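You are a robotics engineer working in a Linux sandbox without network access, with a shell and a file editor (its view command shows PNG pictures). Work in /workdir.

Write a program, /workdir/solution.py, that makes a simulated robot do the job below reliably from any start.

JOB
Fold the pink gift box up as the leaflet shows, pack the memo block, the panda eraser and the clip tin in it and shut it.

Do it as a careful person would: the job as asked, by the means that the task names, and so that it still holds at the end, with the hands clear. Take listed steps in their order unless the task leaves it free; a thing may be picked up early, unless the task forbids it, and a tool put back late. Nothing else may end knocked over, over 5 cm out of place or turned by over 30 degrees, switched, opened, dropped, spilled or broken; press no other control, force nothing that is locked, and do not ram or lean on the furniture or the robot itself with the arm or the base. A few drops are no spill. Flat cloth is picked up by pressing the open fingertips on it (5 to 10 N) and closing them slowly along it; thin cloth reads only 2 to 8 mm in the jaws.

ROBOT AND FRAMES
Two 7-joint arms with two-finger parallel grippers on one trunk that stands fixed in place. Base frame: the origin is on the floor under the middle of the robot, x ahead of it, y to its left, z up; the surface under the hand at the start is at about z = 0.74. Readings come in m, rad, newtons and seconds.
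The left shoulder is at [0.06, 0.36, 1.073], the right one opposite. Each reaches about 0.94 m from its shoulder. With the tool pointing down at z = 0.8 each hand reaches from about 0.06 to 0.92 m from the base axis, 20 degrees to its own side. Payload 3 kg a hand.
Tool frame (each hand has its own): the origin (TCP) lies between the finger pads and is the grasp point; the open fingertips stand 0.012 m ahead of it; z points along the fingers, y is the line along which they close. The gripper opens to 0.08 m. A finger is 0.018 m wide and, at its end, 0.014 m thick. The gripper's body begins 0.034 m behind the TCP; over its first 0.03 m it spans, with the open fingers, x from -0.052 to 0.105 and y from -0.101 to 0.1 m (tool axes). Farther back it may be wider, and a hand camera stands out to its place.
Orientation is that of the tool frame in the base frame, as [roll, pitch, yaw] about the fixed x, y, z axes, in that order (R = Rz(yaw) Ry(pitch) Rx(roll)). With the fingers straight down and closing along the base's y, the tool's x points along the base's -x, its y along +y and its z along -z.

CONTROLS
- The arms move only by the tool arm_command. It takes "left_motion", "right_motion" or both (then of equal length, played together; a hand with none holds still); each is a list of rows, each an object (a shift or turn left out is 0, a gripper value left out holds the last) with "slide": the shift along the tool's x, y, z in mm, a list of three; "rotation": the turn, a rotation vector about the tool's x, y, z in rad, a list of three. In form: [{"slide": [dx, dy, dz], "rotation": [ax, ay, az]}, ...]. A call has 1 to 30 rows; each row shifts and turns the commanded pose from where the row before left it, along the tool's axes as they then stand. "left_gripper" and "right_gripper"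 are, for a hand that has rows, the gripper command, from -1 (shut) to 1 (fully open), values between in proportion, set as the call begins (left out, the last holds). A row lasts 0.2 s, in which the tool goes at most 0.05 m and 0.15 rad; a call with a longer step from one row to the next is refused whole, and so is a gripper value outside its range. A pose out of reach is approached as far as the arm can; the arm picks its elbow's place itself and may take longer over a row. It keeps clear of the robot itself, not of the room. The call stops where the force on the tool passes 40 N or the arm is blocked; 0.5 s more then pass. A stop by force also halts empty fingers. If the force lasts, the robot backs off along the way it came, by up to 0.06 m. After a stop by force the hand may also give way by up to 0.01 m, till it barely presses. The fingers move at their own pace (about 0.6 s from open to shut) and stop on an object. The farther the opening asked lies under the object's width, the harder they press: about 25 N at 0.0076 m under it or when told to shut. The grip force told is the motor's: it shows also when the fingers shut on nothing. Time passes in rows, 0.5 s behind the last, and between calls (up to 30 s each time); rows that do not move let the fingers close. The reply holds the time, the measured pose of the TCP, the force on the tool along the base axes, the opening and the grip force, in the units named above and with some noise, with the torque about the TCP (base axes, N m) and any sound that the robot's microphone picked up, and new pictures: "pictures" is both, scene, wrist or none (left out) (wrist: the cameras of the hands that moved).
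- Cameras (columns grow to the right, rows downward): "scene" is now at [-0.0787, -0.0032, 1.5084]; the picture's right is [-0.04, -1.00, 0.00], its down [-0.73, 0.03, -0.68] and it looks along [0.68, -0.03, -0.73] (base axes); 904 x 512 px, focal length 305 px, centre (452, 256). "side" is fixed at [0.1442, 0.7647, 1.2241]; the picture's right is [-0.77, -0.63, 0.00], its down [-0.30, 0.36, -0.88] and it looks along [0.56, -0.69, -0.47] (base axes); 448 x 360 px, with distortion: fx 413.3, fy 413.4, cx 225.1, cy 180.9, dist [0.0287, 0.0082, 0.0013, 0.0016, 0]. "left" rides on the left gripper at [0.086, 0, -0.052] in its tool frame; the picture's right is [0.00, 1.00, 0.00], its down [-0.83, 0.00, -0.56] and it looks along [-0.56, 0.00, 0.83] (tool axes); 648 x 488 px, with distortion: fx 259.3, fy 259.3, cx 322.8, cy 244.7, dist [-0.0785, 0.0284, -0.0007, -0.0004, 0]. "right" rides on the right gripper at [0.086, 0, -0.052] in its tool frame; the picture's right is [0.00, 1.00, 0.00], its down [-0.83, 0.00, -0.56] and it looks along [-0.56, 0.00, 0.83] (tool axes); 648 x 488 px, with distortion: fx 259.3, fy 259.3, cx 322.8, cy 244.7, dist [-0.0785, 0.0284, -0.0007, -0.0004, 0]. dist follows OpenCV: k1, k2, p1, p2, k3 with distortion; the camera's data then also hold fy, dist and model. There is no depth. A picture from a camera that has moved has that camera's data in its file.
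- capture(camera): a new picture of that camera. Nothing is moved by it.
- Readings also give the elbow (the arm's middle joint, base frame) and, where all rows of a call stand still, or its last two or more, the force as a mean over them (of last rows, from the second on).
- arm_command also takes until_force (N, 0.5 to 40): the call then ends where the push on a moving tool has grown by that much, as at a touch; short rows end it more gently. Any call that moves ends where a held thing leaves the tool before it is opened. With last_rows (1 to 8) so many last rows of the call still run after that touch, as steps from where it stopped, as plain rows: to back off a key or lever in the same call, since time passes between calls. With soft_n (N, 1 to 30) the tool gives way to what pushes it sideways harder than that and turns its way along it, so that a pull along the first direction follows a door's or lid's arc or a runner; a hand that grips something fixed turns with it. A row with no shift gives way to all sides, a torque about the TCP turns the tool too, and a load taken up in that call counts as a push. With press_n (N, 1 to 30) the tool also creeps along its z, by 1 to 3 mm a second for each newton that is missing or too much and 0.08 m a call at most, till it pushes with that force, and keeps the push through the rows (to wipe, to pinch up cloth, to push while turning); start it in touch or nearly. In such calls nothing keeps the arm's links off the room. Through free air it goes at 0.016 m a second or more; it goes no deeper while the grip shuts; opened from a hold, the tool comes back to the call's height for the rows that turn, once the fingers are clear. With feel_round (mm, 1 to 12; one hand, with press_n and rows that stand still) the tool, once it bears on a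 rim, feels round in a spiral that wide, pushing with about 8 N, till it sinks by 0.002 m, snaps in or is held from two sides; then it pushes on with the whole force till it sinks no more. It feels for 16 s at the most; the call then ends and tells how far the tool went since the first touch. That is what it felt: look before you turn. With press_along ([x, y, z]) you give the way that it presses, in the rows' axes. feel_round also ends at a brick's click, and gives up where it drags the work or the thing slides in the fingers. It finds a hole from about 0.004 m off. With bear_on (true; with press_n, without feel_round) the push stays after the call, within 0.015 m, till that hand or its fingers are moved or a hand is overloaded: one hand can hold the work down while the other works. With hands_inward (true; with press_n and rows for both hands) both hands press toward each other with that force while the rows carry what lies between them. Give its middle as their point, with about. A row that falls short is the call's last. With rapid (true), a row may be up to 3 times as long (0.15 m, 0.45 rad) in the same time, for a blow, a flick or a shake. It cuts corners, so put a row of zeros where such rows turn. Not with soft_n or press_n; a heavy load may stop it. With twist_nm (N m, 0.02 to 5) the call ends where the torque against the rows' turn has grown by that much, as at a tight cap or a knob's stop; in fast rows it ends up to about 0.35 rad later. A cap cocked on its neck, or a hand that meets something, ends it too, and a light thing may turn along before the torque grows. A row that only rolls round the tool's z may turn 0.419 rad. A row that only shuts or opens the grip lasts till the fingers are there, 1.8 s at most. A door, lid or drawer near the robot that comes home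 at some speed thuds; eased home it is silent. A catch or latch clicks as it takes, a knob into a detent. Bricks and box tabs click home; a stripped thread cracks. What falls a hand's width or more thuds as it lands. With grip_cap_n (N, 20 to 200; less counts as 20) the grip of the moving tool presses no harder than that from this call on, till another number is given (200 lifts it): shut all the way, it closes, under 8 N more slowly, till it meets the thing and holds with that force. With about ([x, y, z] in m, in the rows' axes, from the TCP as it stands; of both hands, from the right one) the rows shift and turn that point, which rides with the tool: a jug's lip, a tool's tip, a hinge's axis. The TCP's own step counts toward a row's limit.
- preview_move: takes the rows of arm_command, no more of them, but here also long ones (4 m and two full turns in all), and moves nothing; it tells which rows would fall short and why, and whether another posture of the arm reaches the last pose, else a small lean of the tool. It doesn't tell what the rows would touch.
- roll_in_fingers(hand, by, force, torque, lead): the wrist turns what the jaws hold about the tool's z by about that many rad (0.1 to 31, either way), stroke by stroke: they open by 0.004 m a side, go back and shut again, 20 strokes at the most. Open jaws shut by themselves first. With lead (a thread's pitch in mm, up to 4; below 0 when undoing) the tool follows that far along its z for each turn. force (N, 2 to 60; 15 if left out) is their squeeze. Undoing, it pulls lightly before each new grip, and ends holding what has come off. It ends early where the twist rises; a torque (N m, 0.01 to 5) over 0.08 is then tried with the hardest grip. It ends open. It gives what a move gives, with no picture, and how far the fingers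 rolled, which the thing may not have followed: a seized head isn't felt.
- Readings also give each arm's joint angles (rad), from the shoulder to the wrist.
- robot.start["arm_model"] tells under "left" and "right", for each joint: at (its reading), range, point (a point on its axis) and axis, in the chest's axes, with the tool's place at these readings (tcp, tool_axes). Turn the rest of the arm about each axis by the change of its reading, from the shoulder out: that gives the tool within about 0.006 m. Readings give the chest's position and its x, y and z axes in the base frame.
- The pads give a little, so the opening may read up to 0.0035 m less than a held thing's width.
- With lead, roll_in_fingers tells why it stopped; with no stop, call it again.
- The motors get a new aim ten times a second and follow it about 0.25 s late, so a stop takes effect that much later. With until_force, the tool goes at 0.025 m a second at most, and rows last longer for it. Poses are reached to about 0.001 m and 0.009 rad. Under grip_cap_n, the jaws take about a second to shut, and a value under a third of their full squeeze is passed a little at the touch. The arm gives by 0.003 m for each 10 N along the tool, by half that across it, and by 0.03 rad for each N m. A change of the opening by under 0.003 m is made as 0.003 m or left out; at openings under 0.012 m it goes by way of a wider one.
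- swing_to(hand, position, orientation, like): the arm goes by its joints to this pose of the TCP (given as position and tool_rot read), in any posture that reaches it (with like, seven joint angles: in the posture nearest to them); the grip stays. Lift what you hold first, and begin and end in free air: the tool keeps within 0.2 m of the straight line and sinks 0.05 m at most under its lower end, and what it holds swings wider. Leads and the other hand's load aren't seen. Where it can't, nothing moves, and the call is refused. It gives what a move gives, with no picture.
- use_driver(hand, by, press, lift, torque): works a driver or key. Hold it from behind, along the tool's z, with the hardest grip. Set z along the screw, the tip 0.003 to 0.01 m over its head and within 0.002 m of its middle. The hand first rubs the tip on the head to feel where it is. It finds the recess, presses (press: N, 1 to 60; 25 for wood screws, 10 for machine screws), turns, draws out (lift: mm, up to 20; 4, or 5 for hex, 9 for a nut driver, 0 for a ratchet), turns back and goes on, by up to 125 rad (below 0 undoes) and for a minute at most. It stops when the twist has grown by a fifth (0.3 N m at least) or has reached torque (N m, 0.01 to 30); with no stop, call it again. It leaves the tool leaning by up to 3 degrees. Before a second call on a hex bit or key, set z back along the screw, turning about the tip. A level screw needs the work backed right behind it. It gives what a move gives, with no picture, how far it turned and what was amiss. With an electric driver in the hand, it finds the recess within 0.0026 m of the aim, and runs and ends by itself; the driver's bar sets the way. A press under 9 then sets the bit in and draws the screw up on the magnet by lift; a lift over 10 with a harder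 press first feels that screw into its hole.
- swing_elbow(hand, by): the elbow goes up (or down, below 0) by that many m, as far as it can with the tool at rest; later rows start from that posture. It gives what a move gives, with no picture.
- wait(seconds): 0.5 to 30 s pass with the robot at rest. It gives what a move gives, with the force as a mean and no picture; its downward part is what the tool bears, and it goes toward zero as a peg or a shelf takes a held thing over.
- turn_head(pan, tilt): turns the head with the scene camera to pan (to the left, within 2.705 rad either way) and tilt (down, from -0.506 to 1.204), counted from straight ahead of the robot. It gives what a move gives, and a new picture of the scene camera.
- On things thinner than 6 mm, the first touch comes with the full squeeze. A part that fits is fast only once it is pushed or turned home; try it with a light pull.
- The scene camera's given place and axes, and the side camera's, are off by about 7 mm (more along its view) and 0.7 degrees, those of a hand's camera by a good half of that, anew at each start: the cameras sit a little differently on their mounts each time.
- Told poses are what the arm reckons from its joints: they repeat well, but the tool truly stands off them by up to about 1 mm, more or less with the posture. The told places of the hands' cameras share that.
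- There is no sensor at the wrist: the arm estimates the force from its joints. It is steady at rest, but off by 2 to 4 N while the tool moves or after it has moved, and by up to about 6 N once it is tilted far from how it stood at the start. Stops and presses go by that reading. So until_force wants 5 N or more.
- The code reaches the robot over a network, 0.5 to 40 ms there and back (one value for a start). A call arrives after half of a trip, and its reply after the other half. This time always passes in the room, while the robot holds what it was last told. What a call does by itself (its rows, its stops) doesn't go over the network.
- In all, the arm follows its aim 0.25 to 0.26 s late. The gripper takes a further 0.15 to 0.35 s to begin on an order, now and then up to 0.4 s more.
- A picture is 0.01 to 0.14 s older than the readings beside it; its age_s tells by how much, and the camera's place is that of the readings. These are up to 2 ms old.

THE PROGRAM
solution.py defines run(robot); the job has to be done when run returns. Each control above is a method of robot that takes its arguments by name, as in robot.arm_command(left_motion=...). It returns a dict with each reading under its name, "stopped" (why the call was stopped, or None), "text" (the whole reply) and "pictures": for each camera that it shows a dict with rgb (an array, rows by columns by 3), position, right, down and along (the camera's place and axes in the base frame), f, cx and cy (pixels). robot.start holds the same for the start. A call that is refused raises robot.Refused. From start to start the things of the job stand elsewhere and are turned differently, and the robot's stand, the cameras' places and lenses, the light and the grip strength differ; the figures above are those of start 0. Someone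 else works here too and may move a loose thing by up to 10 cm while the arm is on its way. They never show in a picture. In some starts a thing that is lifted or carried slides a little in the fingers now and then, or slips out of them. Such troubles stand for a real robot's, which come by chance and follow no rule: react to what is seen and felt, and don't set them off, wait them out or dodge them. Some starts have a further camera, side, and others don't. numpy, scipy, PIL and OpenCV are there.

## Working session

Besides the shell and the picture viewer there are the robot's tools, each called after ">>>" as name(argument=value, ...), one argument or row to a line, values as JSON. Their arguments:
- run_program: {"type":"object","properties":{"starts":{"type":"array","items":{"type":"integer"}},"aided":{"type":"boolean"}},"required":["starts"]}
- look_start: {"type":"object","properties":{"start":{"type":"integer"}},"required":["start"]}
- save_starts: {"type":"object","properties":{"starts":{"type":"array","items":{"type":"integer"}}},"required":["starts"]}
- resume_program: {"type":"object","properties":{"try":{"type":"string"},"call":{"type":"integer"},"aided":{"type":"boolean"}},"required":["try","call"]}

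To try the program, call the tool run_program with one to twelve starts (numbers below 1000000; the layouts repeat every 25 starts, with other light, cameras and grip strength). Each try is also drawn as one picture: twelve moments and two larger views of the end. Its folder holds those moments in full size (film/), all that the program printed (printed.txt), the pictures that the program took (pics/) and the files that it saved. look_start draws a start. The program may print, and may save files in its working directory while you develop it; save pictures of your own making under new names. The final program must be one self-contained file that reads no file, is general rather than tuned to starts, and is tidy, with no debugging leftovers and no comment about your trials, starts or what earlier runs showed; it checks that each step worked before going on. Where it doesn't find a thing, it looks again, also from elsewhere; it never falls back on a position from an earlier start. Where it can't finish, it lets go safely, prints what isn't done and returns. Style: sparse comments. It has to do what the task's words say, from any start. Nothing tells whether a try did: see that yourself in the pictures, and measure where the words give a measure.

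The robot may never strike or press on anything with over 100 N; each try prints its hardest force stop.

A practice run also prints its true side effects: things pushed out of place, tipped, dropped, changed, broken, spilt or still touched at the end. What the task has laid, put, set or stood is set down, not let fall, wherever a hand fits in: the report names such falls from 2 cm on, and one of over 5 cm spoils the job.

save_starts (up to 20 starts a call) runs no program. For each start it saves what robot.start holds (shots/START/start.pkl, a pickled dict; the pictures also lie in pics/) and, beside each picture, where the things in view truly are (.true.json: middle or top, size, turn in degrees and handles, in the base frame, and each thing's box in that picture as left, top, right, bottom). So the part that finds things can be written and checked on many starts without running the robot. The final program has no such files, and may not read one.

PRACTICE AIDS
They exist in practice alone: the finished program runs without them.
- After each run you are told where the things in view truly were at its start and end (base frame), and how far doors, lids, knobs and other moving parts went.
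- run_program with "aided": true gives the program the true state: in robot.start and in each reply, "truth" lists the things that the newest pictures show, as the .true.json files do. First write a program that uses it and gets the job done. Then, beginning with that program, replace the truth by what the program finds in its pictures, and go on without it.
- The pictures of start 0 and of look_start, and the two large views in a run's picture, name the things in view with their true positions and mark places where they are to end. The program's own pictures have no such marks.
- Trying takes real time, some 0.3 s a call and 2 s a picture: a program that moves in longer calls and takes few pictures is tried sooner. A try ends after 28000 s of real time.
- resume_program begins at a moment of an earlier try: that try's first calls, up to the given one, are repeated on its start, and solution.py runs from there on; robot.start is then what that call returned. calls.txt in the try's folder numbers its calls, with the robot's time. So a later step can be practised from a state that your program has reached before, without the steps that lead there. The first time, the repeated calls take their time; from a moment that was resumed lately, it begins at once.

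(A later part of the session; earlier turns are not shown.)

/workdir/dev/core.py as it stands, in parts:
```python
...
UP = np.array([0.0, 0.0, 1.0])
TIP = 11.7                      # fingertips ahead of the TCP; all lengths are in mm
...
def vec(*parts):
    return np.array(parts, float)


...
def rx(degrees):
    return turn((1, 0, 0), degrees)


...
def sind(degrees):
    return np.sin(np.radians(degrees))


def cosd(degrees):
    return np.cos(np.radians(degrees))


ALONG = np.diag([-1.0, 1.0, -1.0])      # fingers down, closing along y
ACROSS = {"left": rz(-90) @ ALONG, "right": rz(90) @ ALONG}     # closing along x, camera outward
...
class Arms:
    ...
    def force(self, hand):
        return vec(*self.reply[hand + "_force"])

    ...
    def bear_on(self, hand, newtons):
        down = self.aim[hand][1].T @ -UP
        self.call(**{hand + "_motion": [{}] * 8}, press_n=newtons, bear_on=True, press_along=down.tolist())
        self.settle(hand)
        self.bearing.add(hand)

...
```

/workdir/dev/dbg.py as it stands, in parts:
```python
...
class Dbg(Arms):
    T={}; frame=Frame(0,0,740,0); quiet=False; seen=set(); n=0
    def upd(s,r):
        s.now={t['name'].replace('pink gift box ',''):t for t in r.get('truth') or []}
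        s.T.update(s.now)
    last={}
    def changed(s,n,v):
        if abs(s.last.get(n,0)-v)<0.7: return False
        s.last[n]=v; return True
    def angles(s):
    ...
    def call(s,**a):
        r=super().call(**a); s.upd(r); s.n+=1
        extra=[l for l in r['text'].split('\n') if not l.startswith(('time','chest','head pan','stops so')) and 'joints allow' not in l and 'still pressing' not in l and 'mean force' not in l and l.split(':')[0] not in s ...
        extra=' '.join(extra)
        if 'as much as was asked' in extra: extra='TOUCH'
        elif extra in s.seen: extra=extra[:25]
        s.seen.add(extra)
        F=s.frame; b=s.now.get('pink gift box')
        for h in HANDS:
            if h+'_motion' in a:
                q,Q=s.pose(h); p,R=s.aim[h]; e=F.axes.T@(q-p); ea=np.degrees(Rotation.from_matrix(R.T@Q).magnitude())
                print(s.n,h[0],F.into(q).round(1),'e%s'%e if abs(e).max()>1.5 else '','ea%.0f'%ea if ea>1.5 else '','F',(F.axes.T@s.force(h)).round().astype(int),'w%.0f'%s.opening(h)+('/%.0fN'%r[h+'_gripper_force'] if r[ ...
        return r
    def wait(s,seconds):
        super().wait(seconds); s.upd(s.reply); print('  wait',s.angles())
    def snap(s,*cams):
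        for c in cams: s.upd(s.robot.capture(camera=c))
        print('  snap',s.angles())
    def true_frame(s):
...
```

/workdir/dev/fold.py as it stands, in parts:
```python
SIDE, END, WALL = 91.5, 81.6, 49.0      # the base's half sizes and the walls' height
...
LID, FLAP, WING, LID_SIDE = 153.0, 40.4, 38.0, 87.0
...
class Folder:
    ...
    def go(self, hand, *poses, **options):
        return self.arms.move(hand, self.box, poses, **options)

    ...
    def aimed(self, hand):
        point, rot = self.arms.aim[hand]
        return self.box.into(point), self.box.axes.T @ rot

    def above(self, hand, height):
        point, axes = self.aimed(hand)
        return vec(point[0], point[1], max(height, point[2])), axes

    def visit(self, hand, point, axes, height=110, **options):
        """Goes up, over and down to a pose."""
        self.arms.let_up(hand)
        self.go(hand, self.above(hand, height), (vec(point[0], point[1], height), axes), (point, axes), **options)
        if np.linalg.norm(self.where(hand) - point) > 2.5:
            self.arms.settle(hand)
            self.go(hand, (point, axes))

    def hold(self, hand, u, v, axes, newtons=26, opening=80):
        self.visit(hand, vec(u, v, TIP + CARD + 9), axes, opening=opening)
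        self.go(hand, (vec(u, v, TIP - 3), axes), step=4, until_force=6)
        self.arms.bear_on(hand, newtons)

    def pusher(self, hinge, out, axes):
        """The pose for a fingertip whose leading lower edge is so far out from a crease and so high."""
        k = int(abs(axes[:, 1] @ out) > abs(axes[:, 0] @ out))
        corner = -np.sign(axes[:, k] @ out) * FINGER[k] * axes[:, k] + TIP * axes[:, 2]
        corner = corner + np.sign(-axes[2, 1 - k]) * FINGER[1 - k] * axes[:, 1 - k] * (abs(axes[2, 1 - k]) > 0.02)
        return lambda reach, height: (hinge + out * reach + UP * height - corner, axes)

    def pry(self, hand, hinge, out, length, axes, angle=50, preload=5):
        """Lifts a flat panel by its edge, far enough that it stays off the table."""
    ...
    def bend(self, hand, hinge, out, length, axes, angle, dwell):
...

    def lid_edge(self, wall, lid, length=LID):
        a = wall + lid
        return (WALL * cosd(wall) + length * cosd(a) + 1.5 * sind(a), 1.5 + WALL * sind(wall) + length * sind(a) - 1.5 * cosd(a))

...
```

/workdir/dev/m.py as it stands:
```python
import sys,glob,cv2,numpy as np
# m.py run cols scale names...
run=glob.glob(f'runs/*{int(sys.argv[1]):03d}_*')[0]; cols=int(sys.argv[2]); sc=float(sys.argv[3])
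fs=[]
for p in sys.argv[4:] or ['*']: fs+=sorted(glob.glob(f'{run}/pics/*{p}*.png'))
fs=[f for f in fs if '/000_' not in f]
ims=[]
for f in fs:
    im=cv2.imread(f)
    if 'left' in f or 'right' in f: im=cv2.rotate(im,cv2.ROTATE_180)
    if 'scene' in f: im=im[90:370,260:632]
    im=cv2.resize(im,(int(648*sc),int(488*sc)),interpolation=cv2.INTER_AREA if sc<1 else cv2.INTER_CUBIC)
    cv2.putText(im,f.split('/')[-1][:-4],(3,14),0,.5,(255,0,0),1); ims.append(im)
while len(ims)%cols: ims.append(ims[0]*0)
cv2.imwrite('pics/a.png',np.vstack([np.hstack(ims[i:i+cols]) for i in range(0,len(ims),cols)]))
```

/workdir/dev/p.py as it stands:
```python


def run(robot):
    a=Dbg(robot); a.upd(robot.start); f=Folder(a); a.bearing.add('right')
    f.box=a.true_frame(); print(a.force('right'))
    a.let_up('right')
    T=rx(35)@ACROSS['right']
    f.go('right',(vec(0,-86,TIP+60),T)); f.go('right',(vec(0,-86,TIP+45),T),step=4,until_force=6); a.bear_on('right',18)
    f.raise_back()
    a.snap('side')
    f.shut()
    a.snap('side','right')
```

View /workdir/pics/a.png

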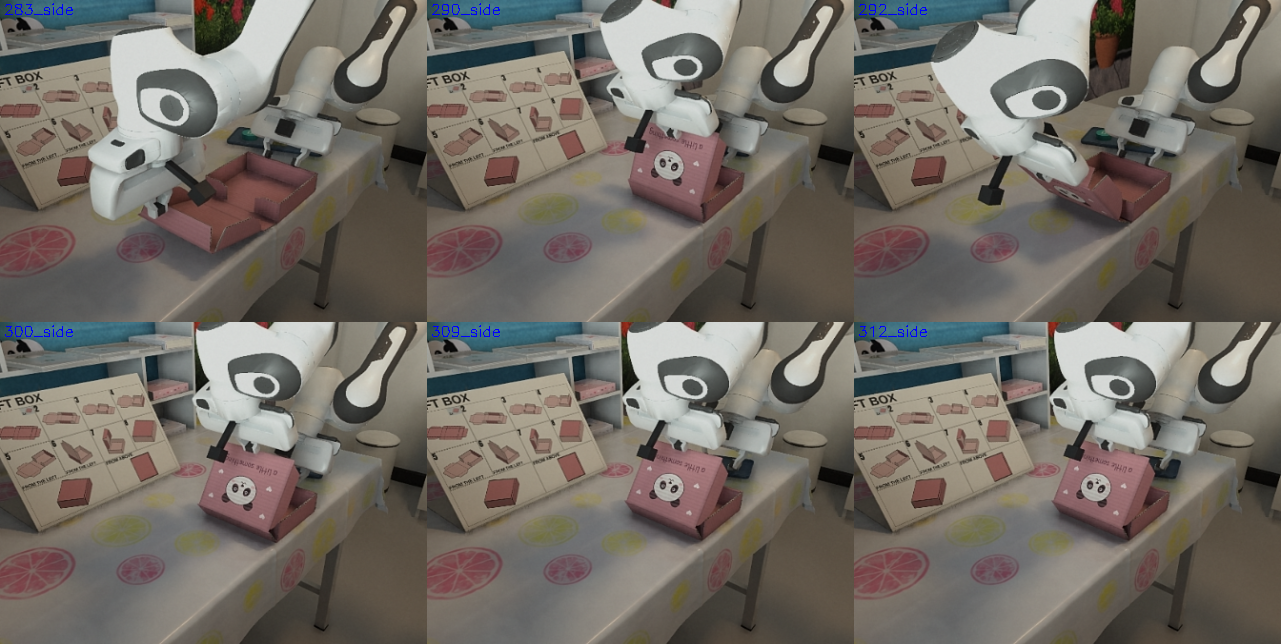

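```bash
cd /workdir && python - <<'E'
s=open('dev/fold.py').read()
old=s[s.index('    def lid_edge'):]
new='''    def on_lid(self, wall, lid, length):
        """The left fingertip on the lid's outer face, so far from the lid's crease."""
        a = wall + lid
        tilt = min(50, 22 + a, 180 - a)
        tip = self.pusher(vec(0, END, 0), V, rx(-tilt) @ ACROSS["left"])
        return tip(WALL * cosd(wall) + length * cosd(a) + 1.5 * sind(a),
                   1.5 + WALL * sind(wall) + length * sind(a) - 1.5 * cosd(a))

    def raise_back(self):
        hand = "left"
        self.pry(hand, vec(0, END, 0), V, WALL + LID + 1.5, ALONG, 76, 3)
        self.arms.snap('side')
        self.go(hand, self.on_lid(28, 0, 190), self.on_lid(14, 0, 175), self.on_lid(14, 0, 128))
        for part in np.array_split(np.linspace(14, 105, 16), 4):
            self.go(hand, *[self.on_lid(min(a, 90), max(a - 90, 0), 128 + (a - 14) / 20) for a in part], step=18)
        self.arms.wait(4)
        self.arms.snap('side')
        self.go(hand, *[self.on_lid(a, 0, 130) for a in (90, 75, 60, 45, 35)], self.on_lid(35, 0, 175), step=25)

    def shut(self):
        hand = "left"
        self.go(hand, self.on_lid(35, 0, 175), self.on_lid(35, 0, 120))
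        self.go(hand, *[self.on_lid(a, 0, 117 + a / 12) for a in (45, 60, 75, 90)], step=15)
        for part in ((10, 20, 30), (38, 45, 50), (55, 60)):
            self.go(hand, *[self.on_lid(90, l, 125 + l / 7) for l in part], step=10)
        self.arms.snap('side', 'right')
        self.go("right", (vec(0, -130, 100), rx(35) @ ACROSS["right"]), (vec(0, -220, 130), rx(35) @ ACROSS["right"]))
        for part in ((64, 68), (71, 74), (77, 80), (83, 86), (89, 90), (91,)):
            self.go(hand, *[self.on_lid(90, l, 134) for l in part], step=4)
        self.arms.wait(3)
        self.arms.snap('side')
        self.go(hand, self.above(hand, 150), step=10)
        self.arms.wait(3)
'''
s=s.replace(old,new)
open('dev/fold.py','w').write(s)
s=open('dev/dbg.py').read()
s=s.replace("        r=super().call(**a); s.upd(r); s.n+=1\n","        r=super().call(**a); s.upd(r); s.n+=1\n        if 'passed its limit' in r['text']:\n            s.hard+=1\n            if s.hard>2: raise SystemExit('hard stops')\n").replace("quiet=False;","quiet=False; hard=0;")
open('dev/dbg.py','w').write(s)
E
cat dev/core.py dev/dbg.py dev/fold.py dev/p.py > solution.py
```

```text
(no output)
```

>>> resume_program(
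  try="029_start0",
  call=221,
  aided=true,
)

```text
start 0: the program ran to its end; ended at 496 s after 45 calls; force stops 0; side effects: gift lid is still touched; picture: runs/034_start0/film.png
truly, at the start (base frame, m): pink gift box middle [0.591, 0.111, 0.741], turned -13.0 degrees; memo block middle [0.663, -0.159, 0.753], turned 112.0 degrees; pink gift box inside top [0.591, 0.113, 0.743], turned -13.0 degrees; panda eraser middle [0.587, -0.185, 0.752], turned 103.0 degrees; clip tin middle [0.746, -0.131, 0.753], turned 109.0 degrees; pink gift box left side middle [0.478, 0.136, 0.741], turned to 0.0 degrees (shut 90.0, open 0.0); pink gift box left back ear middle [0.501, 0.239, 0.741], turned to 0.0 degrees (shut 90.0, open 0.0); blue present tray middle [0.67, -0.157, 0.746], turned 19.0 degrees; pink gift box back wall middle [0.614, 0.215, 0.741], turned to -0.0 degrees (shut 90.0, open 0.0); pink gift box left front ear middle [0.454, 0.031, 0.741], turned to -0.0 degrees (shut 90.0, open 0.0); pink gift box front wall middle [0.568, 0.007, 0.741], turned to -0.0 degrees (shut 90.0, open 0.0); pink gift box left lid wing middle [0.533, 0.339, 0.741], turned to 0.0 degrees (shut 90.0, open 0.0); pink gift box wall top middle [0.562, -0.02, 0.741], turned to -0.0 degrees (shut 90.0, open 0.0); pink gift box inner wall middle [0.556, -0.047, 0.741], turned to 0.0 degrees (shut 90.0, open 0.0); pink gift box lid middle [0.636, 0.313, 0.741], turned to 0.0 degrees (shut 90.0, open 0.0); pink gift box right side middle [0.704, 0.086, 0.741], turned to 0.0 degrees (shut 90.0, open 0.0)
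truly, at the end (base frame, m): pink gift box middle [0.544, 0.091, 0.741], turned 0.0 degrees; memo block middle [0.663, -0.159, 0.753], turned 112.0 degrees; pink gift box inside top [0.544, 0.093, 0.743], turned 0.0 degrees; panda eraser middle [0.587, -0.185, 0.752], turned 103.0 degrees; pink gift box lid flap middle [0.545, 0.046, 0.861], turned to 100.2 degrees (shut 90.0, open 0.0); pink gift box lid middle [0.544, 0.117, 0.835], turned to 62.2 degrees (shut 90.0, open 0.0); pink gift box wall top middle [0.545, 0.012, 0.791], turned to 80.7 degrees (shut 90.0, open 0.0); pink gift box right lid wing middle [0.632, 0.104, 0.821], turned to 87.9 degrees (shut 90.0, open 0.0); pink gift box left lid wing middle [0.457, 0.102, 0.821], turned to 88.3 degrees (shut 90.0, open 0.0); pink gift box inner wall middle [0.545, 0.016, 0.767], turned to 98.3 degrees (shut 90.0, open 0.0); pink gift box front wall middle [0.545, 0.009, 0.766], turned to 89.5 degrees (shut 90.0, open 0.0); pink gift box right side middle [0.636, 0.092, 0.766], turned to 89.5 degrees (shut 90.0, open 0.0); pink gift box left side middle [0.453, 0.09, 0.766], turned to 89.5 degrees (shut 90.0, open 0.0); pink gift box back wall middle [0.544, 0.176, 0.766], turned to 82.3 degrees (shut 90.0, open 0.0); pink gift box right back ear middle [0.608, 0.17, 0.766], turned to 89.1 degrees (shut 90.0, open 0.0); pink gift box left back ear middle [0.48, 0.169, 0.766], turned to 89.1 degrees (shut 90.0, open 0.0)
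truly, parts that move: pink gift box left side turns from 90 (shut) to 0 (open) degrees: 0 at the start, 0 to 89.5 on the way, 89.5 at the end; pink gift box left back ear turns from 90 (shut) to 0 (open) degrees: 0 at the start, 0 to 91.4 on the way, 89.1 at the end; pink gift box back wall turns from 90 (shut) to 0 (open) degrees: -0 at the start, -0 to 90.6 on the way, 82.3 at the end; pink gift box left front ear turns from 90 (shut) to 0 (open) degrees: -0 at the start, -0 to -0 on the way, -0 at the end; pink gift box front wall turns from 90 (shut) to 0 (open) degrees: -0 at the start, -0 to 90.5 on the way, 89.5 at the end; pink gift box left lid wing turns from 90 (shut) to 0 (open) degrees: 0 at the start, 0 to 88.4 on the way, 88.3 at the end; pink gift box wall top turns from 90 (shut) to 0 (open) degrees: -0 at the start, -0 to 80.7 on the way, 80.7 at the end; pink gift box inner wall turns from 90 (shut) to 0 (open) degrees: 0 at the start, 0 to 98.6 on the way, 98.3 at the end
0 2] 0   
3 r [ -0.1 -85.9  62.7] e[-0.1  0.1  6. ]  F [ 2  0 -1] w60 |o2 [1 1 2] 0   TOUCH
4 r [  0.2 -86.   62.5]   F [-2 -1 18] w61 |o2 [1 1 2] 0   
5 l [ -1.5 305.8  19. ] e[-1.5  0.2  0.3]  F [ 0  1 -1] w0/20N |o18 [1 1 2] 0   
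6 l [ -0.9 305.6  12.5] e[-0.9 -0.   6.8]  F [ 0  1 -1] w0/19N |o18 [1 1 2] 0   TOUCH
7 l [ -0.3 305.7  12.5]   F [ 0  1 -1] w0/19N |o18 [1 1 2] 0   
8 l [ -0.2 298.2  12.9] e[-0.2 11.6 -0.1]  F [ 0  3 -1] w0/20N |o18 [1 1 2] 0  lf=109 TOUCH
edge at 203.1 low 0.8
9 l [  0.4 297.9  12.3] e[0.4 2.7 0.8]  F [0 8 1] w0/20N |o18 [1 0 2] 0   
10 l [ -0.2 276.7  99.3]   F [2 4 0] w0/20N |o18 [1 0 2] 0  lf=102 l=14 
11 l [ -0.3 220.8 170.2]   F [2 3 0] w0/20N |o17 [1 0 2] 0  lf=101 l=20 
12 l [ -0.8 140.8 208.9]   F [ 1  2 -1] w0/20N |o17 [1 0 2] 0   
  wait 
13 l [  0.4 306.5 123.6]   F [0 2 0] w0/20N |o17 [1 0 1] 0  l=7 
  snap 
14 l [  0.3 267.5  46.5]   F [ 1  2 -1] w0/20N |o18 [1 0 1] 0  bw=20 
15 l [  0.5 247.6  95.8]   F [ 2  1 -1] w0/20N |o18 [1 0 1] 0  l=8 bw=27 
16 l [  0.2 196.2 149.7]   F [2 2 0] w0/20N |o18 [2 0 2] 0  l=14 bw=46 
17 l [  0.  126.2 179.1]   F [ 1  1 -1] w0/19N |o17 [2 0 3] 0 1 fw=90 l=19 bw=66 
18 l [  0.2  63.  179.4]   F [ 1  1 -1] w0/19N |o18 [2 0 2] 0 1 bw=87 
  wait 
  snap 
19 l [  0.4 280.9 129.5]   F [ 1  1 -1] w0/20N |o18 [2 0 1] 0  fw=90 l=8 bw=40 
  snap 
20 l [ -0.1 235.1  97.5]   F [ 1  1 -1] w0/20N |o18 [2 0 1] 0   
21 l [ -0.4  97.1 175.1]   F [ 0  2 -1] w0/20N |o18 [2 0 2] 0  l=14 bw=80 
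22 l [ -0.6  32.5 162.9]   F [3 2 0] w0/20N |o18 [2 0 3] 0 1 fw=90 l=29 bw=90 
23 l [ -0.5  -4.6 139.3]   F [3 2 0] w0/20N |o18 [2 0 3] 0 1 l=50 
24 l [  0.  -19.9 123.1]   F [ 2  1 -1] w0/20N |o18 [2 0 3] 0 1 l=60 
  snap 
25 r [  0.  -86.5  79.1] e[-0.2 -0.5 16.6]  F [1 0 0] w60 |o2 [ 2 -3  1] 0  l=60 fw=90 
26 r [  -0.4 -219.4  130.2]   F [ 1  1 -1] w60 |o3 [ 2 -4  1] 0   
27 l [ -0.1 -30.  108.3]   F [1 1 0] w0/20N |o2 [ 1 -8  1] 0  l=67 
28 l [  0.3 -35.7  96.4]   F [1 2 1] w0/20N |o2 [  1 -10   1] -1  l=73 
29 l [  0.2 -39.4  84.1]   F [-1  2  1] w0/19N |o2 [  1 -10   1] -1  l=79 
30 l [ -0.5 -42.2  70.3] e[-0.5  0.2 -2.1]  F [1 1 0] w0/19N |o2 [  0 -10   1] -1  l=86 
31 l [ -0.6 -43.7  62.1] e[-0.6 -0.  -1.6]  F [1 2 1] w0/20N |o2 [  0 -10   1] -1  l=91 lf=100 
32 l [ -0.2 -43.6  60. ] e[-0.2  0.3 -1.5]  F [1 1 2] w0/21N |o2 [  0 -10   1] -1  l=92 
  wait ls=90 rs=90
  snap 
33 l [ -1.  -43.5 147.9] e[-1.   0.4 -2.1]  F [ 1  1 -2] w0/19N |o2 [ -2 -23   1] -1  l=62 bw=82 rbe=89 lbe=89 
  wait 
  snap
```

```bash
cd /workdir && python dev/m.py 34 3 0.66 side right; tail -28 runs/034_start0/calls.txt
```

```text
239 455.8 s arm_command
240 457.9 s arm_command
241 459.4 s arm_command
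242 463.9 s wait
243 463.9 s capture
244 466.8 s arm_command
245 466.8 s capture
246 467.9 s arm_command
247 470.8 s arm_command
248 473.1 s arm_command
249 474.8 s arm_command
250 476.3 s arm_command
251 476.3 s capture
252 476.3 s capture
253 477.2 s arm_command
254 478.7 s arm_command
255 480.4 s arm_command
256 481.7 s arm_command
257 483.0 s arm_command
258 485.1 s arm_command
259 486.1 s arm_command
260 486.9 s arm_command
261 490.4 s wait
262 490.4 s capture
263 492.7 s arm_command
264 496.2 s wait
265 496.2 s capture
266 496.2 s capture
```

View /workdir/pics/a.png

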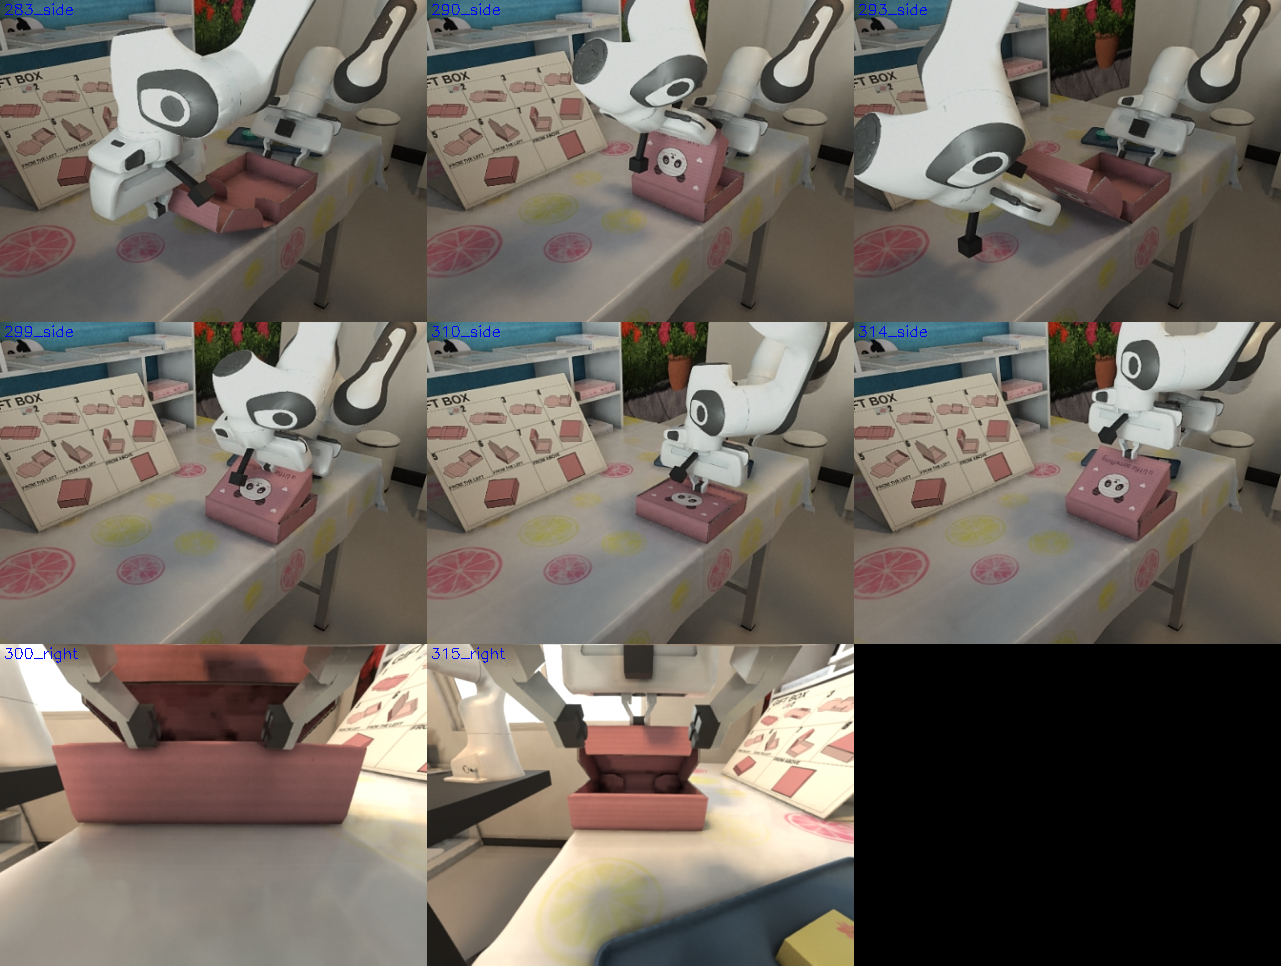

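```bash
cd /workdir && cat > dev/p.py <<'E'


def run(robot):
    a=Dbg(robot); a.upd(robot.start); f=Folder(a)
    f.box=a.true_frame()
    p,R=f.aimed('left')
    for dz in (2,4,6,8,10,12,14):
        f.go('left',(p-UP*dz,R),step=1)
        print({k:v['now'] for k,v in a.now.items() if 'now' in v and ('lid' in k or 'back wall' in k)})
        if a.force('left')[2]>20: break
    a.wait(20)
    a.snap('side')
    for dz in (0,10,20,40,70):
        f.go('left',(p+UP*dz,R),step=5)
    a.wait(3)
    a.snap('side')
E
cat dev/core.py dev/dbg.py dev/fold.py dev/p.py > solution.py
```

```text
(no output)
```

>>> resume_program(
  try="034_start0",
  call=261,
  aided=true,
)

```text
start 0: the program ran to its end; ended at 526 s after 15 calls; force stops 0; side effects: gift lid is still touched; picture: runs/035_start0/film.png
truly, at the start (base frame, m): pink gift box middle [0.591, 0.111, 0.741], turned -13.0 degrees; memo block middle [0.663, -0.159, 0.753], turned 112.0 degrees; pink gift box inside top [0.591, 0.113, 0.743], turned -13.0 degrees; panda eraser middle [0.587, -0.185, 0.752], turned 103.0 degrees; clip tin middle [0.746, -0.131, 0.753], turned 109.0 degrees; pink gift box left side middle [0.478, 0.136, 0.741], turned to 0.0 degrees (shut 90.0, open 0.0); pink gift box left back ear middle [0.501, 0.239, 0.741], turned to 0.0 degrees (shut 90.0, open 0.0); blue present tray middle [0.67, -0.157, 0.746], turned 19.0 degrees; pink gift box back wall middle [0.614, 0.215, 0.741], turned to -0.0 degrees (shut 90.0, open 0.0); pink gift box left front ear middle [0.454, 0.031, 0.741], turned to -0.0 degrees (shut 90.0, open 0.0); pink gift box front wall middle [0.568, 0.007, 0.741], turned to -0.0 degrees (shut 90.0, open 0.0); pink gift box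 left lid wing middle [0.533, 0.339, 0.741], turned to 0.0 degrees (shut 90.0, open 0.0); pink gift box wall top middle [0.562, -0.02, 0.741], turned to -0.0 degrees (shut 90.0, open 0.0); pink gift box inner wall middle [0.556, -0.047, 0.741], turned to 0.0 degrees (shut 90.0, open 0.0); pink gift box lid middle [0.636, 0.313, 0.741], turned to 0.0 degrees (shut 90.0, open 0.0); pink gift box right side middle [0.704, 0.086, 0.741], turned to 0.0 degrees (shut 90.0, open 0.0)
truly, at the end (base frame, m): pink gift box middle [0.545, 0.097, 0.741], turned 0.0 degrees; memo block middle [0.663, -0.159, 0.753], turned 112.0 degrees; pink gift box inside top [0.545, 0.098, 0.743], turned 0.0 degrees; panda eraser middle [0.587, -0.185, 0.752], turned 103.0 degrees; pink gift box lid flap middle [0.545, 0.042, 0.843], turned to 100.2 degrees (shut 90.0, open 0.0); pink gift box lid middle [0.544, 0.116, 0.826], turned to 67.9 degrees (shut 90.0, open 0.0); pink gift box wall top middle [0.545, 0.018, 0.791], turned to 80.8 degrees (shut 90.0, open 0.0); pink gift box right lid wing middle [0.632, 0.105, 0.811], turned to 87.9 degrees (shut 90.0, open 0.0); pink gift box left lid wing middle [0.457, 0.104, 0.811], turned to 88.3 degrees (shut 90.0, open 0.0); pink gift box inner wall middle [0.545, 0.022, 0.767], turned to 98.3 degrees (shut 90.0, open 0.0); pink gift box front wall middle [0.545, 0.015, 0.766], turned to 89.5 degrees (shut 90.0, open 0.0); pink gift box right side middle [0.636, 0.097, 0.766], turned to 89.6 degrees (shut 90.0, open 0.0); pink gift box left side middle [0.453, 0.096, 0.766], turned to 89.6 degrees (shut 90.0, open 0.0); pink gift box back wall middle [0.544, 0.181, 0.766], turned to 83.9 degrees (shut 90.0, open 0.0); pink gift box right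 back ear middle [0.608, 0.176, 0.766], turned to 89.2 degrees (shut 90.0, open 0.0); pink gift box left back ear middle [0.48, 0.175, 0.766], turned to 89.2 degrees (shut 90.0, open 0.0)
truly, parts that move: pink gift box left side turns from 90 (shut) to 0 (open) degrees: 0 at the start, 0 to 89.6 on the way, 89.6 at the end; pink gift box left back ear turns from 90 (shut) to 0 (open) degrees: 0 at the start, 0 to 91.4 on the way, 89.2 at the end; pink gift box back wall turns from 90 (shut) to 0 (open) degrees: -0 at the start, -0 to 90.6 on the way, 83.9 at the end; pink gift box left front ear turns from 90 (shut) to 0 (open) degrees: -0 at the start, -0 to -0 on the way, -0 at the end; pink gift box front wall turns from 90 (shut) to 0 (open) degrees: -0 at the start, -0 to 90.5 on the way, 89.5 at the end; pink gift box left lid wing turns from 90 (shut) to 0 (open) degrees: 0 at the start, 0 to 88.4 on the way, 88.3 at the end; pink gift box wall top turns from 90 (shut) to 0 (open) degrees: -0 at the start, -0 to 80.8 on the way, 80.8 at the end; pink gift box inner wall turns from 90 (shut) to 0 (open) degrees: 0 at the start, 0 to 98.6 on the way, 98.3 at the end
frame [545.4 103.6] 0.3 5 t=490
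1 l [ -0.4 -33.4  58.9]   F [1 2 4] w0/19N |o2 [0 0 1] -0  l=92 wt=81 lf=100 iw=98 fw=90 llw=88 rlw=88 ls=90 rs=90 bw=90 lbe=91 
{'lid': 92.2, 'lid flap': 100.2, 'left lid wing': 88.3, 'right lid wing': 87.9, 'back wall': 90.5}
2 l [ -0.4 -33.4  58.8] e[-0.4 -0.2  3.3]  F [-1  3  7] w0/19N |o2 [0 0 1] -0   
{'lid': 92.2, 'lid flap': 100.2, 'left lid wing': 88.3, 'right lid wing': 87.9, 'back wall': 90.5}
3 l [ -0.3 -33.4  58.7] e[-0.3 -0.2  5.2]  F [-2  4 12] w0/20N |o2 [0 0 1] -0   
{'lid': 92.2, 'lid flap': 100.3, 'left lid wing': 88.3, 'right lid wing': 87.9, 'back wall': 90.6}
4 l [ -0.3 -33.5  58.5] e[-0.3 -0.3  7. ]  F [-3  5 16] w0/20N |o2 [0 0 1] -0   
{'lid': 92.2, 'lid flap': 100.5, 'left lid wing': 88.3, 'right lid wing': 87.9, 'back wall': 90.6}
5 l [ -0.3 -33.6  58.4] e[-0.3 -0.4  8.9]  F [-3  6 20] w0/19N |o2 [0 0 1] -0   
{'lid': 92.2, 'lid flap': 100.8, 'left lid wing': 88.3, 'right lid wing': 87.9, 'back wall': 90.6}
6 l [  0.  -33.2  58.4] e[ 0.   0.  10.9]  F [-4  7 24] w0/20N |o2 [1 0 1] -0  lf=101 
{'lid': 92.2, 'lid flap': 101.0, 'left lid wing': 88.3, 'right lid wing': 87.9, 'back wall': 90.6}
  wait lf=104
  snap rbe=91
7 l [ -0.5 -32.6  59.4]   F [1 1 0] w0/19N |o2 [0 0 1] -0  lf=100 
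8 l [ -0.6 -33.1  69.6]   F [2 2 0] w0/19N |o2 [ 0 -1  1] -0  l=89 bw=89 
9 l [ -0.7 -32.6  79.7]   F [2 1 0] w0/20N |o2 [ 0 -2  1] -0  l=85 bw=88 
10 l [ -1.1 -32.9  99.6]   F [0 0 0] w0/19N |o2 [ 0 -5  1] -0  l=78 bw=86 lbe=89 rbe=89 
11 l [ -0.9 -32.9 130. ]   F [-1  0 -1] w0/20N |o2 [ 0 -7  1] -0  l=68 bw=84 
  wait 
  snap
```

```bash
cd /workdir && sed -n '/^def run/,$p' runs/028_start0/solution.py; cut -c1-130 runs/028_start0/printed.txt | head -48; wc -l runs/027_start0/calls.txt; sed -n '140,205p' runs/028_start0/calls.txt | tr '\n' ';'; sed -n '/^def run/,$p' runs/029_start0/solution.py
```

```text
def run(robot):
    a=Dbg(robot); a.upd(robot.start); f=Folder(a)
    L=ACROSS['left']; R=ACROSS['right']
    a.snap('scene'); f.box=a.true_frame()
    f.shift(Frame(540,110,740,0))
    f.go('left',(vec(0,330,130),L))
    f.box=a.true_frame()
    f.hold('right',0,185,rx(18)@R,30,30)
    f.pry('left',vec(0,END+WALL+LID,0),V,FLAP,L)
    f.hold('right',0,165,rx(18)@R,30,30)
    f.box=a.true_frame()
    for s in (1,-1):
        f.pry('left',vec(s*LID_SIDE,262,0),s*U,WING,rx(-10)@L)
        f.bend('left',vec(s*LID_SIDE,262,0),s*U,WING,rx(-10)@L,153,5)
    f.bend('left',vec(0,END+WALL+LID,0),V,FLAP,L,168,6)
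    a.snap('side','right')
    f.go('left',f.above('left',110))
    f.hold('right',0,0,R,26,30)
    f.box=a.true_frame()
    f.raise_back()
    a.snap('side','right')
    T=rx(25)@R
    f.visit('right',vec(0,-80,TIP+62),T,opening=60)
    f.go('right',(vec(0,-80,TIP+45),T),step=4,until_force=6)
    a.bear_on('right',24)
    f.shut()
    a.snap('side','left')
  snap wt=80 iw=99 fw=90 rfe=90 lfe=90 rs=89 ls=89 rbe=91
frame [567.2 180.1] -4.7 6 t=279
1 r [ -0.8 -78.5  40.5]   F [ 0 -1  0] w30 | [0 0 2] -0  wt=80 iw=99 fw=90 rfe=90 lfe=90 rs=89 ls=89 rbe=91 
2 r [ -0.8 -78.5  40.5]   F [ 0 -1  1] w9/25N | [0 0 2] -0  wt=80 iw=100 fw=90 rfe=90 lfe=90 rs=89 ls=89 rbe=91 
3 r [ -16.  -150.4   40.7]   F [-1  1  1] w9/25N | [-21 -72   2] 5  wt=80 iw=100 fw=90 lfe=90 rfe=90 ls=89 rs=89 lbe=92 
4 r [ -15.9 -150.4   40.7]   F [-1  0  1] w30 | [-21 -72   2] 5  wt=80 iw=99 fw=90 lfe=90 rfe=90 ls=89 rs=89 lbe=92 
5 r [ -15.6 -150.2  111. ]   F [ 0 -1 -2] w30 | [-21 -72   2] 5  wt=80 iw=99 fw=90 rfe=90 lfe=90 rs=89 ls=89 lbe=92 
6 l [-48.6 255.8 130.3]   F [ 1  1 -1] w80 | [-21 -72   2] 5  wt=80 iw=99 fw=90 rfe=90 lfe=90 rs=89 ls=89 rbe=91 lbe=92 
frame [539.7 109.9] 0.1 4 t=289
7 r [ -1.6 184.7  24.4] e[-1.6 -0.3  0.7]  F [ 0 -1  0] w30 | [0 0 2] -0  rbe=91 lbe=92 rs=89 ls=89 iw=99 wt=80 
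8 r [ -1.  185.3  16.9] e[-1.   0.3  8.2]  F [ 0 -1  0] w30 | [0 1 2] -0  rbe=91 lbe=92 rs=89 ls=89 iw=99 wt=80 TOUCH
9 r [  0.  186.7  16.2]   F [-8 -9 31] w31 | [1 2 1] -0  rbe=91 lbe=92 rs=89 ls=89 iw=99 wt=80 
10 l [  0.5 338.3  19.4]   F [0 0 0] w0/20N | [2 2 2] -0  rbe=91 lbe=92 rs=89 ls=89 iw=99 wt=80 
11 l [ -0.3 338.1  12.3] e[-0.3 -1.6  6.6]  F [0 2 1] w0/20N | [2 2 2] -0  rbe=91 lbe=92 rs=89 ls=89 iw=99 wt=80 TOUCH
12 l [  0.4 340.1  12.8]   F [-1  1  1] w0/19N | [2 2 2] -0  rbe=91 lbe=91 rs=89 ls=89 iw=99 wt=80 
13 l [  0.3 335.9  12.6] e[ 0.3 15.2 -0.2]  F [-1  3  1] w0/20N | [2 2 2] -0  rbe=91 lbe=91 rs=89 ls=89 iw=99 wt=80 TOUCH
edge at 43.6 low 0.6
14 l [ -0.1 335.7  12.4] e[-0.1  4.8  1.1]  F [-1 13  1] w0/21N | [2 2 2] -0  rbe=91 lbe=91 rs=89 ls=89 iw=99 wt=80 
15 l [  0.1 329.1  23.6]   F [ 0  1 -1] w0/20N | [2 2 2] -0  lf=1 rbe=91 lbe=91 rs=89 ls=89 iw=99 wt=80 
16 l [  0.8 324.7  34.5]   F [ 1  1 -2] w0/20N | [2 2 2] -0  lf=1 rbe=91 lbe=91 rs=89 ls=89 iw=99 wt=80 
17 l [ -0.1 317.   42.9]   F [ 0  2 -2] w0/20N | [2 2 2] -0  lf=1 rbe=91 lbe=91 rs=89 ls=89 iw=99 wt=80 
  wait lf=1 rbe=91 lbe=91 rs=89 ls=89 iw=99 wt=80
18 l [  0.4 341.3  33.6]   F [-1  1 -1] w0/19N | [2 2 2] -0  lf=1 rbe=91 lbe=91 rs=89 ls=89 iw=99 wt=80 
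19 r [ -1.6 184.8  21.5] e[-1.6 -1.9  5.3]  F [ 1 -1  0] w30 | [2 2 2] -0  lf=1 lbe=91 rbe=91 ls=89 rs=89 iw=99 wt=80 
20 r [  0.8 166.4  25. ]   F [ 0 -1  2] w30 | [2 2 2] -0  lf=1 rbe=91 lbe=91 rs=89 ls=89 iw=99 wt=80 
21 r [  0.9 165.4  16.6] e[0.9 0.4 7.9]  F [0 0 2] w30 | [2 2 1] -0  lf=1 rbe=91 lbe=91 rs=89 ls=89 iw=99 wt=80 TOUCH
22 r [  2.  166.9  16.2]   F [-6 -6 29] w30 | [3 4 2] -0  lf=1 rbe=91 lbe=91 rs=89 ls=89 iw=99 wt=80 
frame [543.3 113.5] 0.3 6 t=319
23 l [145.8 255.8  19.9]   F [0 0 0] w0/19N | [0 0 2] -0  rbe=91 lbe=91 lf=1 rs=89 ls=89 iw=99 wt=80 
24 l [145.3 256.4  13.6] e[-0.2  0.9  6.6]  F [1 2 1] w0/20N | [0 0 2] -0  rbe=91 lbe=91 lf=1 rs=89 ls=89 iw=99 wt=80 TOUCH
25 l [145.8 254.8  13.9]   F [1 1 0] w0/20N | [0 0 2] -0  rbe=91 lbe=91 lf=1 rs=89 ls=89 iw=99 wt=80 
26 l [141.  255.2  14.6] e[14.5 -0.2  0.5]  F [ 2  2 -2] w0/20N | [0 0 2] -0  rlw=1 rbe=91 lbe=91 lf=1 rs=89 ls=89 iw=99 wt=80 TOU
edge at 40.5 low 0.6
27 l [139.3 256.3  13.8] e[3.3 0.9 1.2]  F [11  2  0] w0/19N | [1 0 2] 1  rbe=91 lbe=91 lf=1 rs=89 ls=89 iw=99 wt=80 
28 l [137.1 256.7  24.2] e[ 2.7  1.3 -0.3]  F [10  4 -3] w0/19N | [1 0 2] 1  rlw=15 rbe=91 lbe=91 lf=1 rs=89 ls=89 iw=99 wt=80 
29 l [132.4 256.5  35. ] e[2.7 1.  0.5]  F [10  4  0] w0/19N | [1 1 2] 1  rlw=32 rbe=91 lbe=91 lf=1 rs=89 ls=89 iw=99 wt=80 
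30 l [125.  256.6  44.1] e[2.6 1.1 1.4]  F [10  5  1] w0/20N | [1 1 2] 1  rlw=49 rbe=91 lbe=91 lf=1 rs=89 ls=89 iw=99 wt=80 
  wait rlw=49 rbe=91 lbe=91 lf=1 rs=89 ls=89 iw=99 wt=80
31 l [145.4 254.6  32.7]   F [1 1 0] w0/20N | [1 1 2] 1  rlw=23 rbe=91 lbe=91 lf=1 rs=89 ls=89 iw=99 wt=80 
32 l [143.8 254.5  14.9]   F [ 1  0 -1] w0/19N | [1 1 2] 1  rlw=23 rbe=91 lbe=91 lf=1 rs=89 ls=89 iw=99 wt=80 
33 l [104.6 254.6  41.4]   F [ 4  0 -4] w0/20N | [1 1 2] 1  rlw=83 rbe=91 lbe=91 lf=1 rs=89 ls=89 iw=99 wt=80 
34 l [ 73.3 254.8  30.2]   F [5 0 1] w0/20N | [2 1 2] 1  rlw=150 lf=1 rbe=91 lbe=91 rs=89 ls=89 iw=99 wt=80 
  wait rlw=151 lf=1 rbe=91 lbe=91 rs=89 ls=89 iw=99 wt=80
35 l [121.7 254.5  41.2]   F [ 1  2 -1] w0/20N | [2 1 2] 1  rlw=88 rbe=91 lbe=91 lf=1 rs=89 ls=89 iw=99 wt=80 
36 l [-147.2  255.7   20.4] e[-1.7  0.3  0.4]  F [ 0  1 -1] w0/19N | [2 1 2] 1  rlw=88 rbe=91 lbe=91 lf=1 rs=89 ls=89 iw=99 wt=80 
37 l [-147.1  255.9    7.5] e[-1.6  0.5  0.5]  F [2 1 0] w0/20N | [2 1 2] 1  rlw=88 rbe=91 lbe=91 lf=1 rs=89 ls=89 iw=99 wt=80 
38 l [-145.1  255.4    7.3]   F [1 1 0] w0/20N | [2 1 2] 1  rlw=88 rbe=91 lbe=91 lf=1 rs=89 ls=89 iw=99 wt=80 
39 l [-142.4  255.2    7.5] e[-15.9  -0.2  -0.5]  F [ 2  2 -1] w0/19N | [2 1 2] 1  rlw=88 rbe=91 lbe=91 lf=1 rs=89 ls=89 iw=99 wt=
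146 runs/027_start0/calls.txt
140 274.8 s wait;141 274.8 s capture;142 276.3 s arm_command;143 277.4 s arm_command;144 278.3 s arm_command;145 279.4 s arm_command;146 279.4 s capture;147 279.4 s capture;148 281.7 s arm_command;149 283.4 s arm_command;150 285.3 s arm_command;151 287.0 s arm_command;152 288.1 s arm_command;153 289.2 s arm_command;154 293.4 s arm_command;155 294.9 s arm_command;156 297.0 s arm_command;157 299.4 s arm_command;158 300.9 s arm_command;159 301.6 s arm_command;160 303.1 s arm_command;161 304.4 s arm_command;162 306.1 s arm_command;163 308.1 s arm_command;164 309.4 s arm_command;165 310.9 s wait;166 312.3 s arm_command;167 313.2 s arm_command;168 315.1 s arm_command;169 316.5 s arm_command;170 318.6 s arm_command;171 321.3 s arm_command;172 322.8 s arm_command;173 323.4 s arm_command;174 325.1 s arm_command;175 326.4 s arm_command;176 327.9 s arm_command;177 329.2 s arm_command;178 330.5 s arm_command;179 332.0 s wait;180 333.3 s arm_command;181 335.2 s arm_command;182 337.7 s arm_command;183 340.0 s arm_command;184 345.5 s wait;185 346.8 s arm_command;186 349.9 s arm_command;187 351.4 s arm_command;188 352.1 s arm_command;189 353.4 s arm_command;190 354.7 s arm_command;191 356.2 s arm_command;192 357.5 s arm_command;193 358.8 s arm_command;194 360.3 s wait;195 361.4 s arm_command;196 363.3 s arm_command;197 365.9 s arm_command;198 368.1 s arm_command;199 373.6 s wait;200 374.9 s arm_command;201 377.4 s arm_command;202 379.9 s arm_command;203 382.2 s arm_command;204 388.8 s wait;205 390.4 s arm_command;def run(robot):
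    a=Dbg(robot); a.upd(robot.start); f=Folder(a); a.bearing.add('right')
    L=ACROSS['left']; R=ACROSS['right']
    f.box=a.true_frame()
    f.go('left',(f.where('left')+20*UP,rx(-10)@L)); a.settle('left')
    f.pry('left',vec(50,END+WALL+LID,0),V,FLAP,ALONG)
    f.bend('left',vec(0,END+WALL+LID,0),V,FLAP,L,170,6)
    f.go('left',f.above('left',110))
    T=rx(35)@R
    f.visit('right',vec(0,-86,TIP+66),T,opening=60)
    f.go('right',(vec(0,-86,TIP+45),T),step=4,until_force=6)
    a.bear_on('right',28)
    f.box=a.true_frame()
    f.raise_back()
    a.snap('side')
    f.shut()
    a.snap('side','right')
```

```bash
cd /workdir && cat > dev/p.py <<'E'


def run(robot):
    a=Dbg(robot); a.upd(robot.start); f=Folder(a)
    L=ACROSS['left']; R=ACROSS['right']
    f.box=a.true_frame()
    f.hold('right',0,165,rx(18)@R,28,30)
    f.box=a.true_frame()
    for s in (1,-1):
        f.pry('left',vec(s*LID_SIDE,262,0),s*U,WING,rx(-10)@L)
        f.bend('left',vec(s*LID_SIDE,262,0),s*U,WING,rx(-10)@L,122,3)
    f.pry('left',vec(50,END+WALL+LID,0),V,FLAP,ALONG)
    f.bend('left',vec(0,END+WALL+LID,0),V,FLAP,L,162,6)
    f.go('left',f.above('left',110))
    T=rx(35)@R
    f.visit('right',vec(0,-86,TIP+62),T,opening=60)
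    f.go('right',(vec(0,-86,TIP+45),T),step=4,until_force=6)
    a.bear_on('right',18)
    f.box=a.true_frame()
    f.raise_back()
    f.shut()
    a.snap('side','right')
E
cat dev/core.py dev/dbg.py dev/fold.py dev/p.py > solution.py
```

```text
(no output)
```

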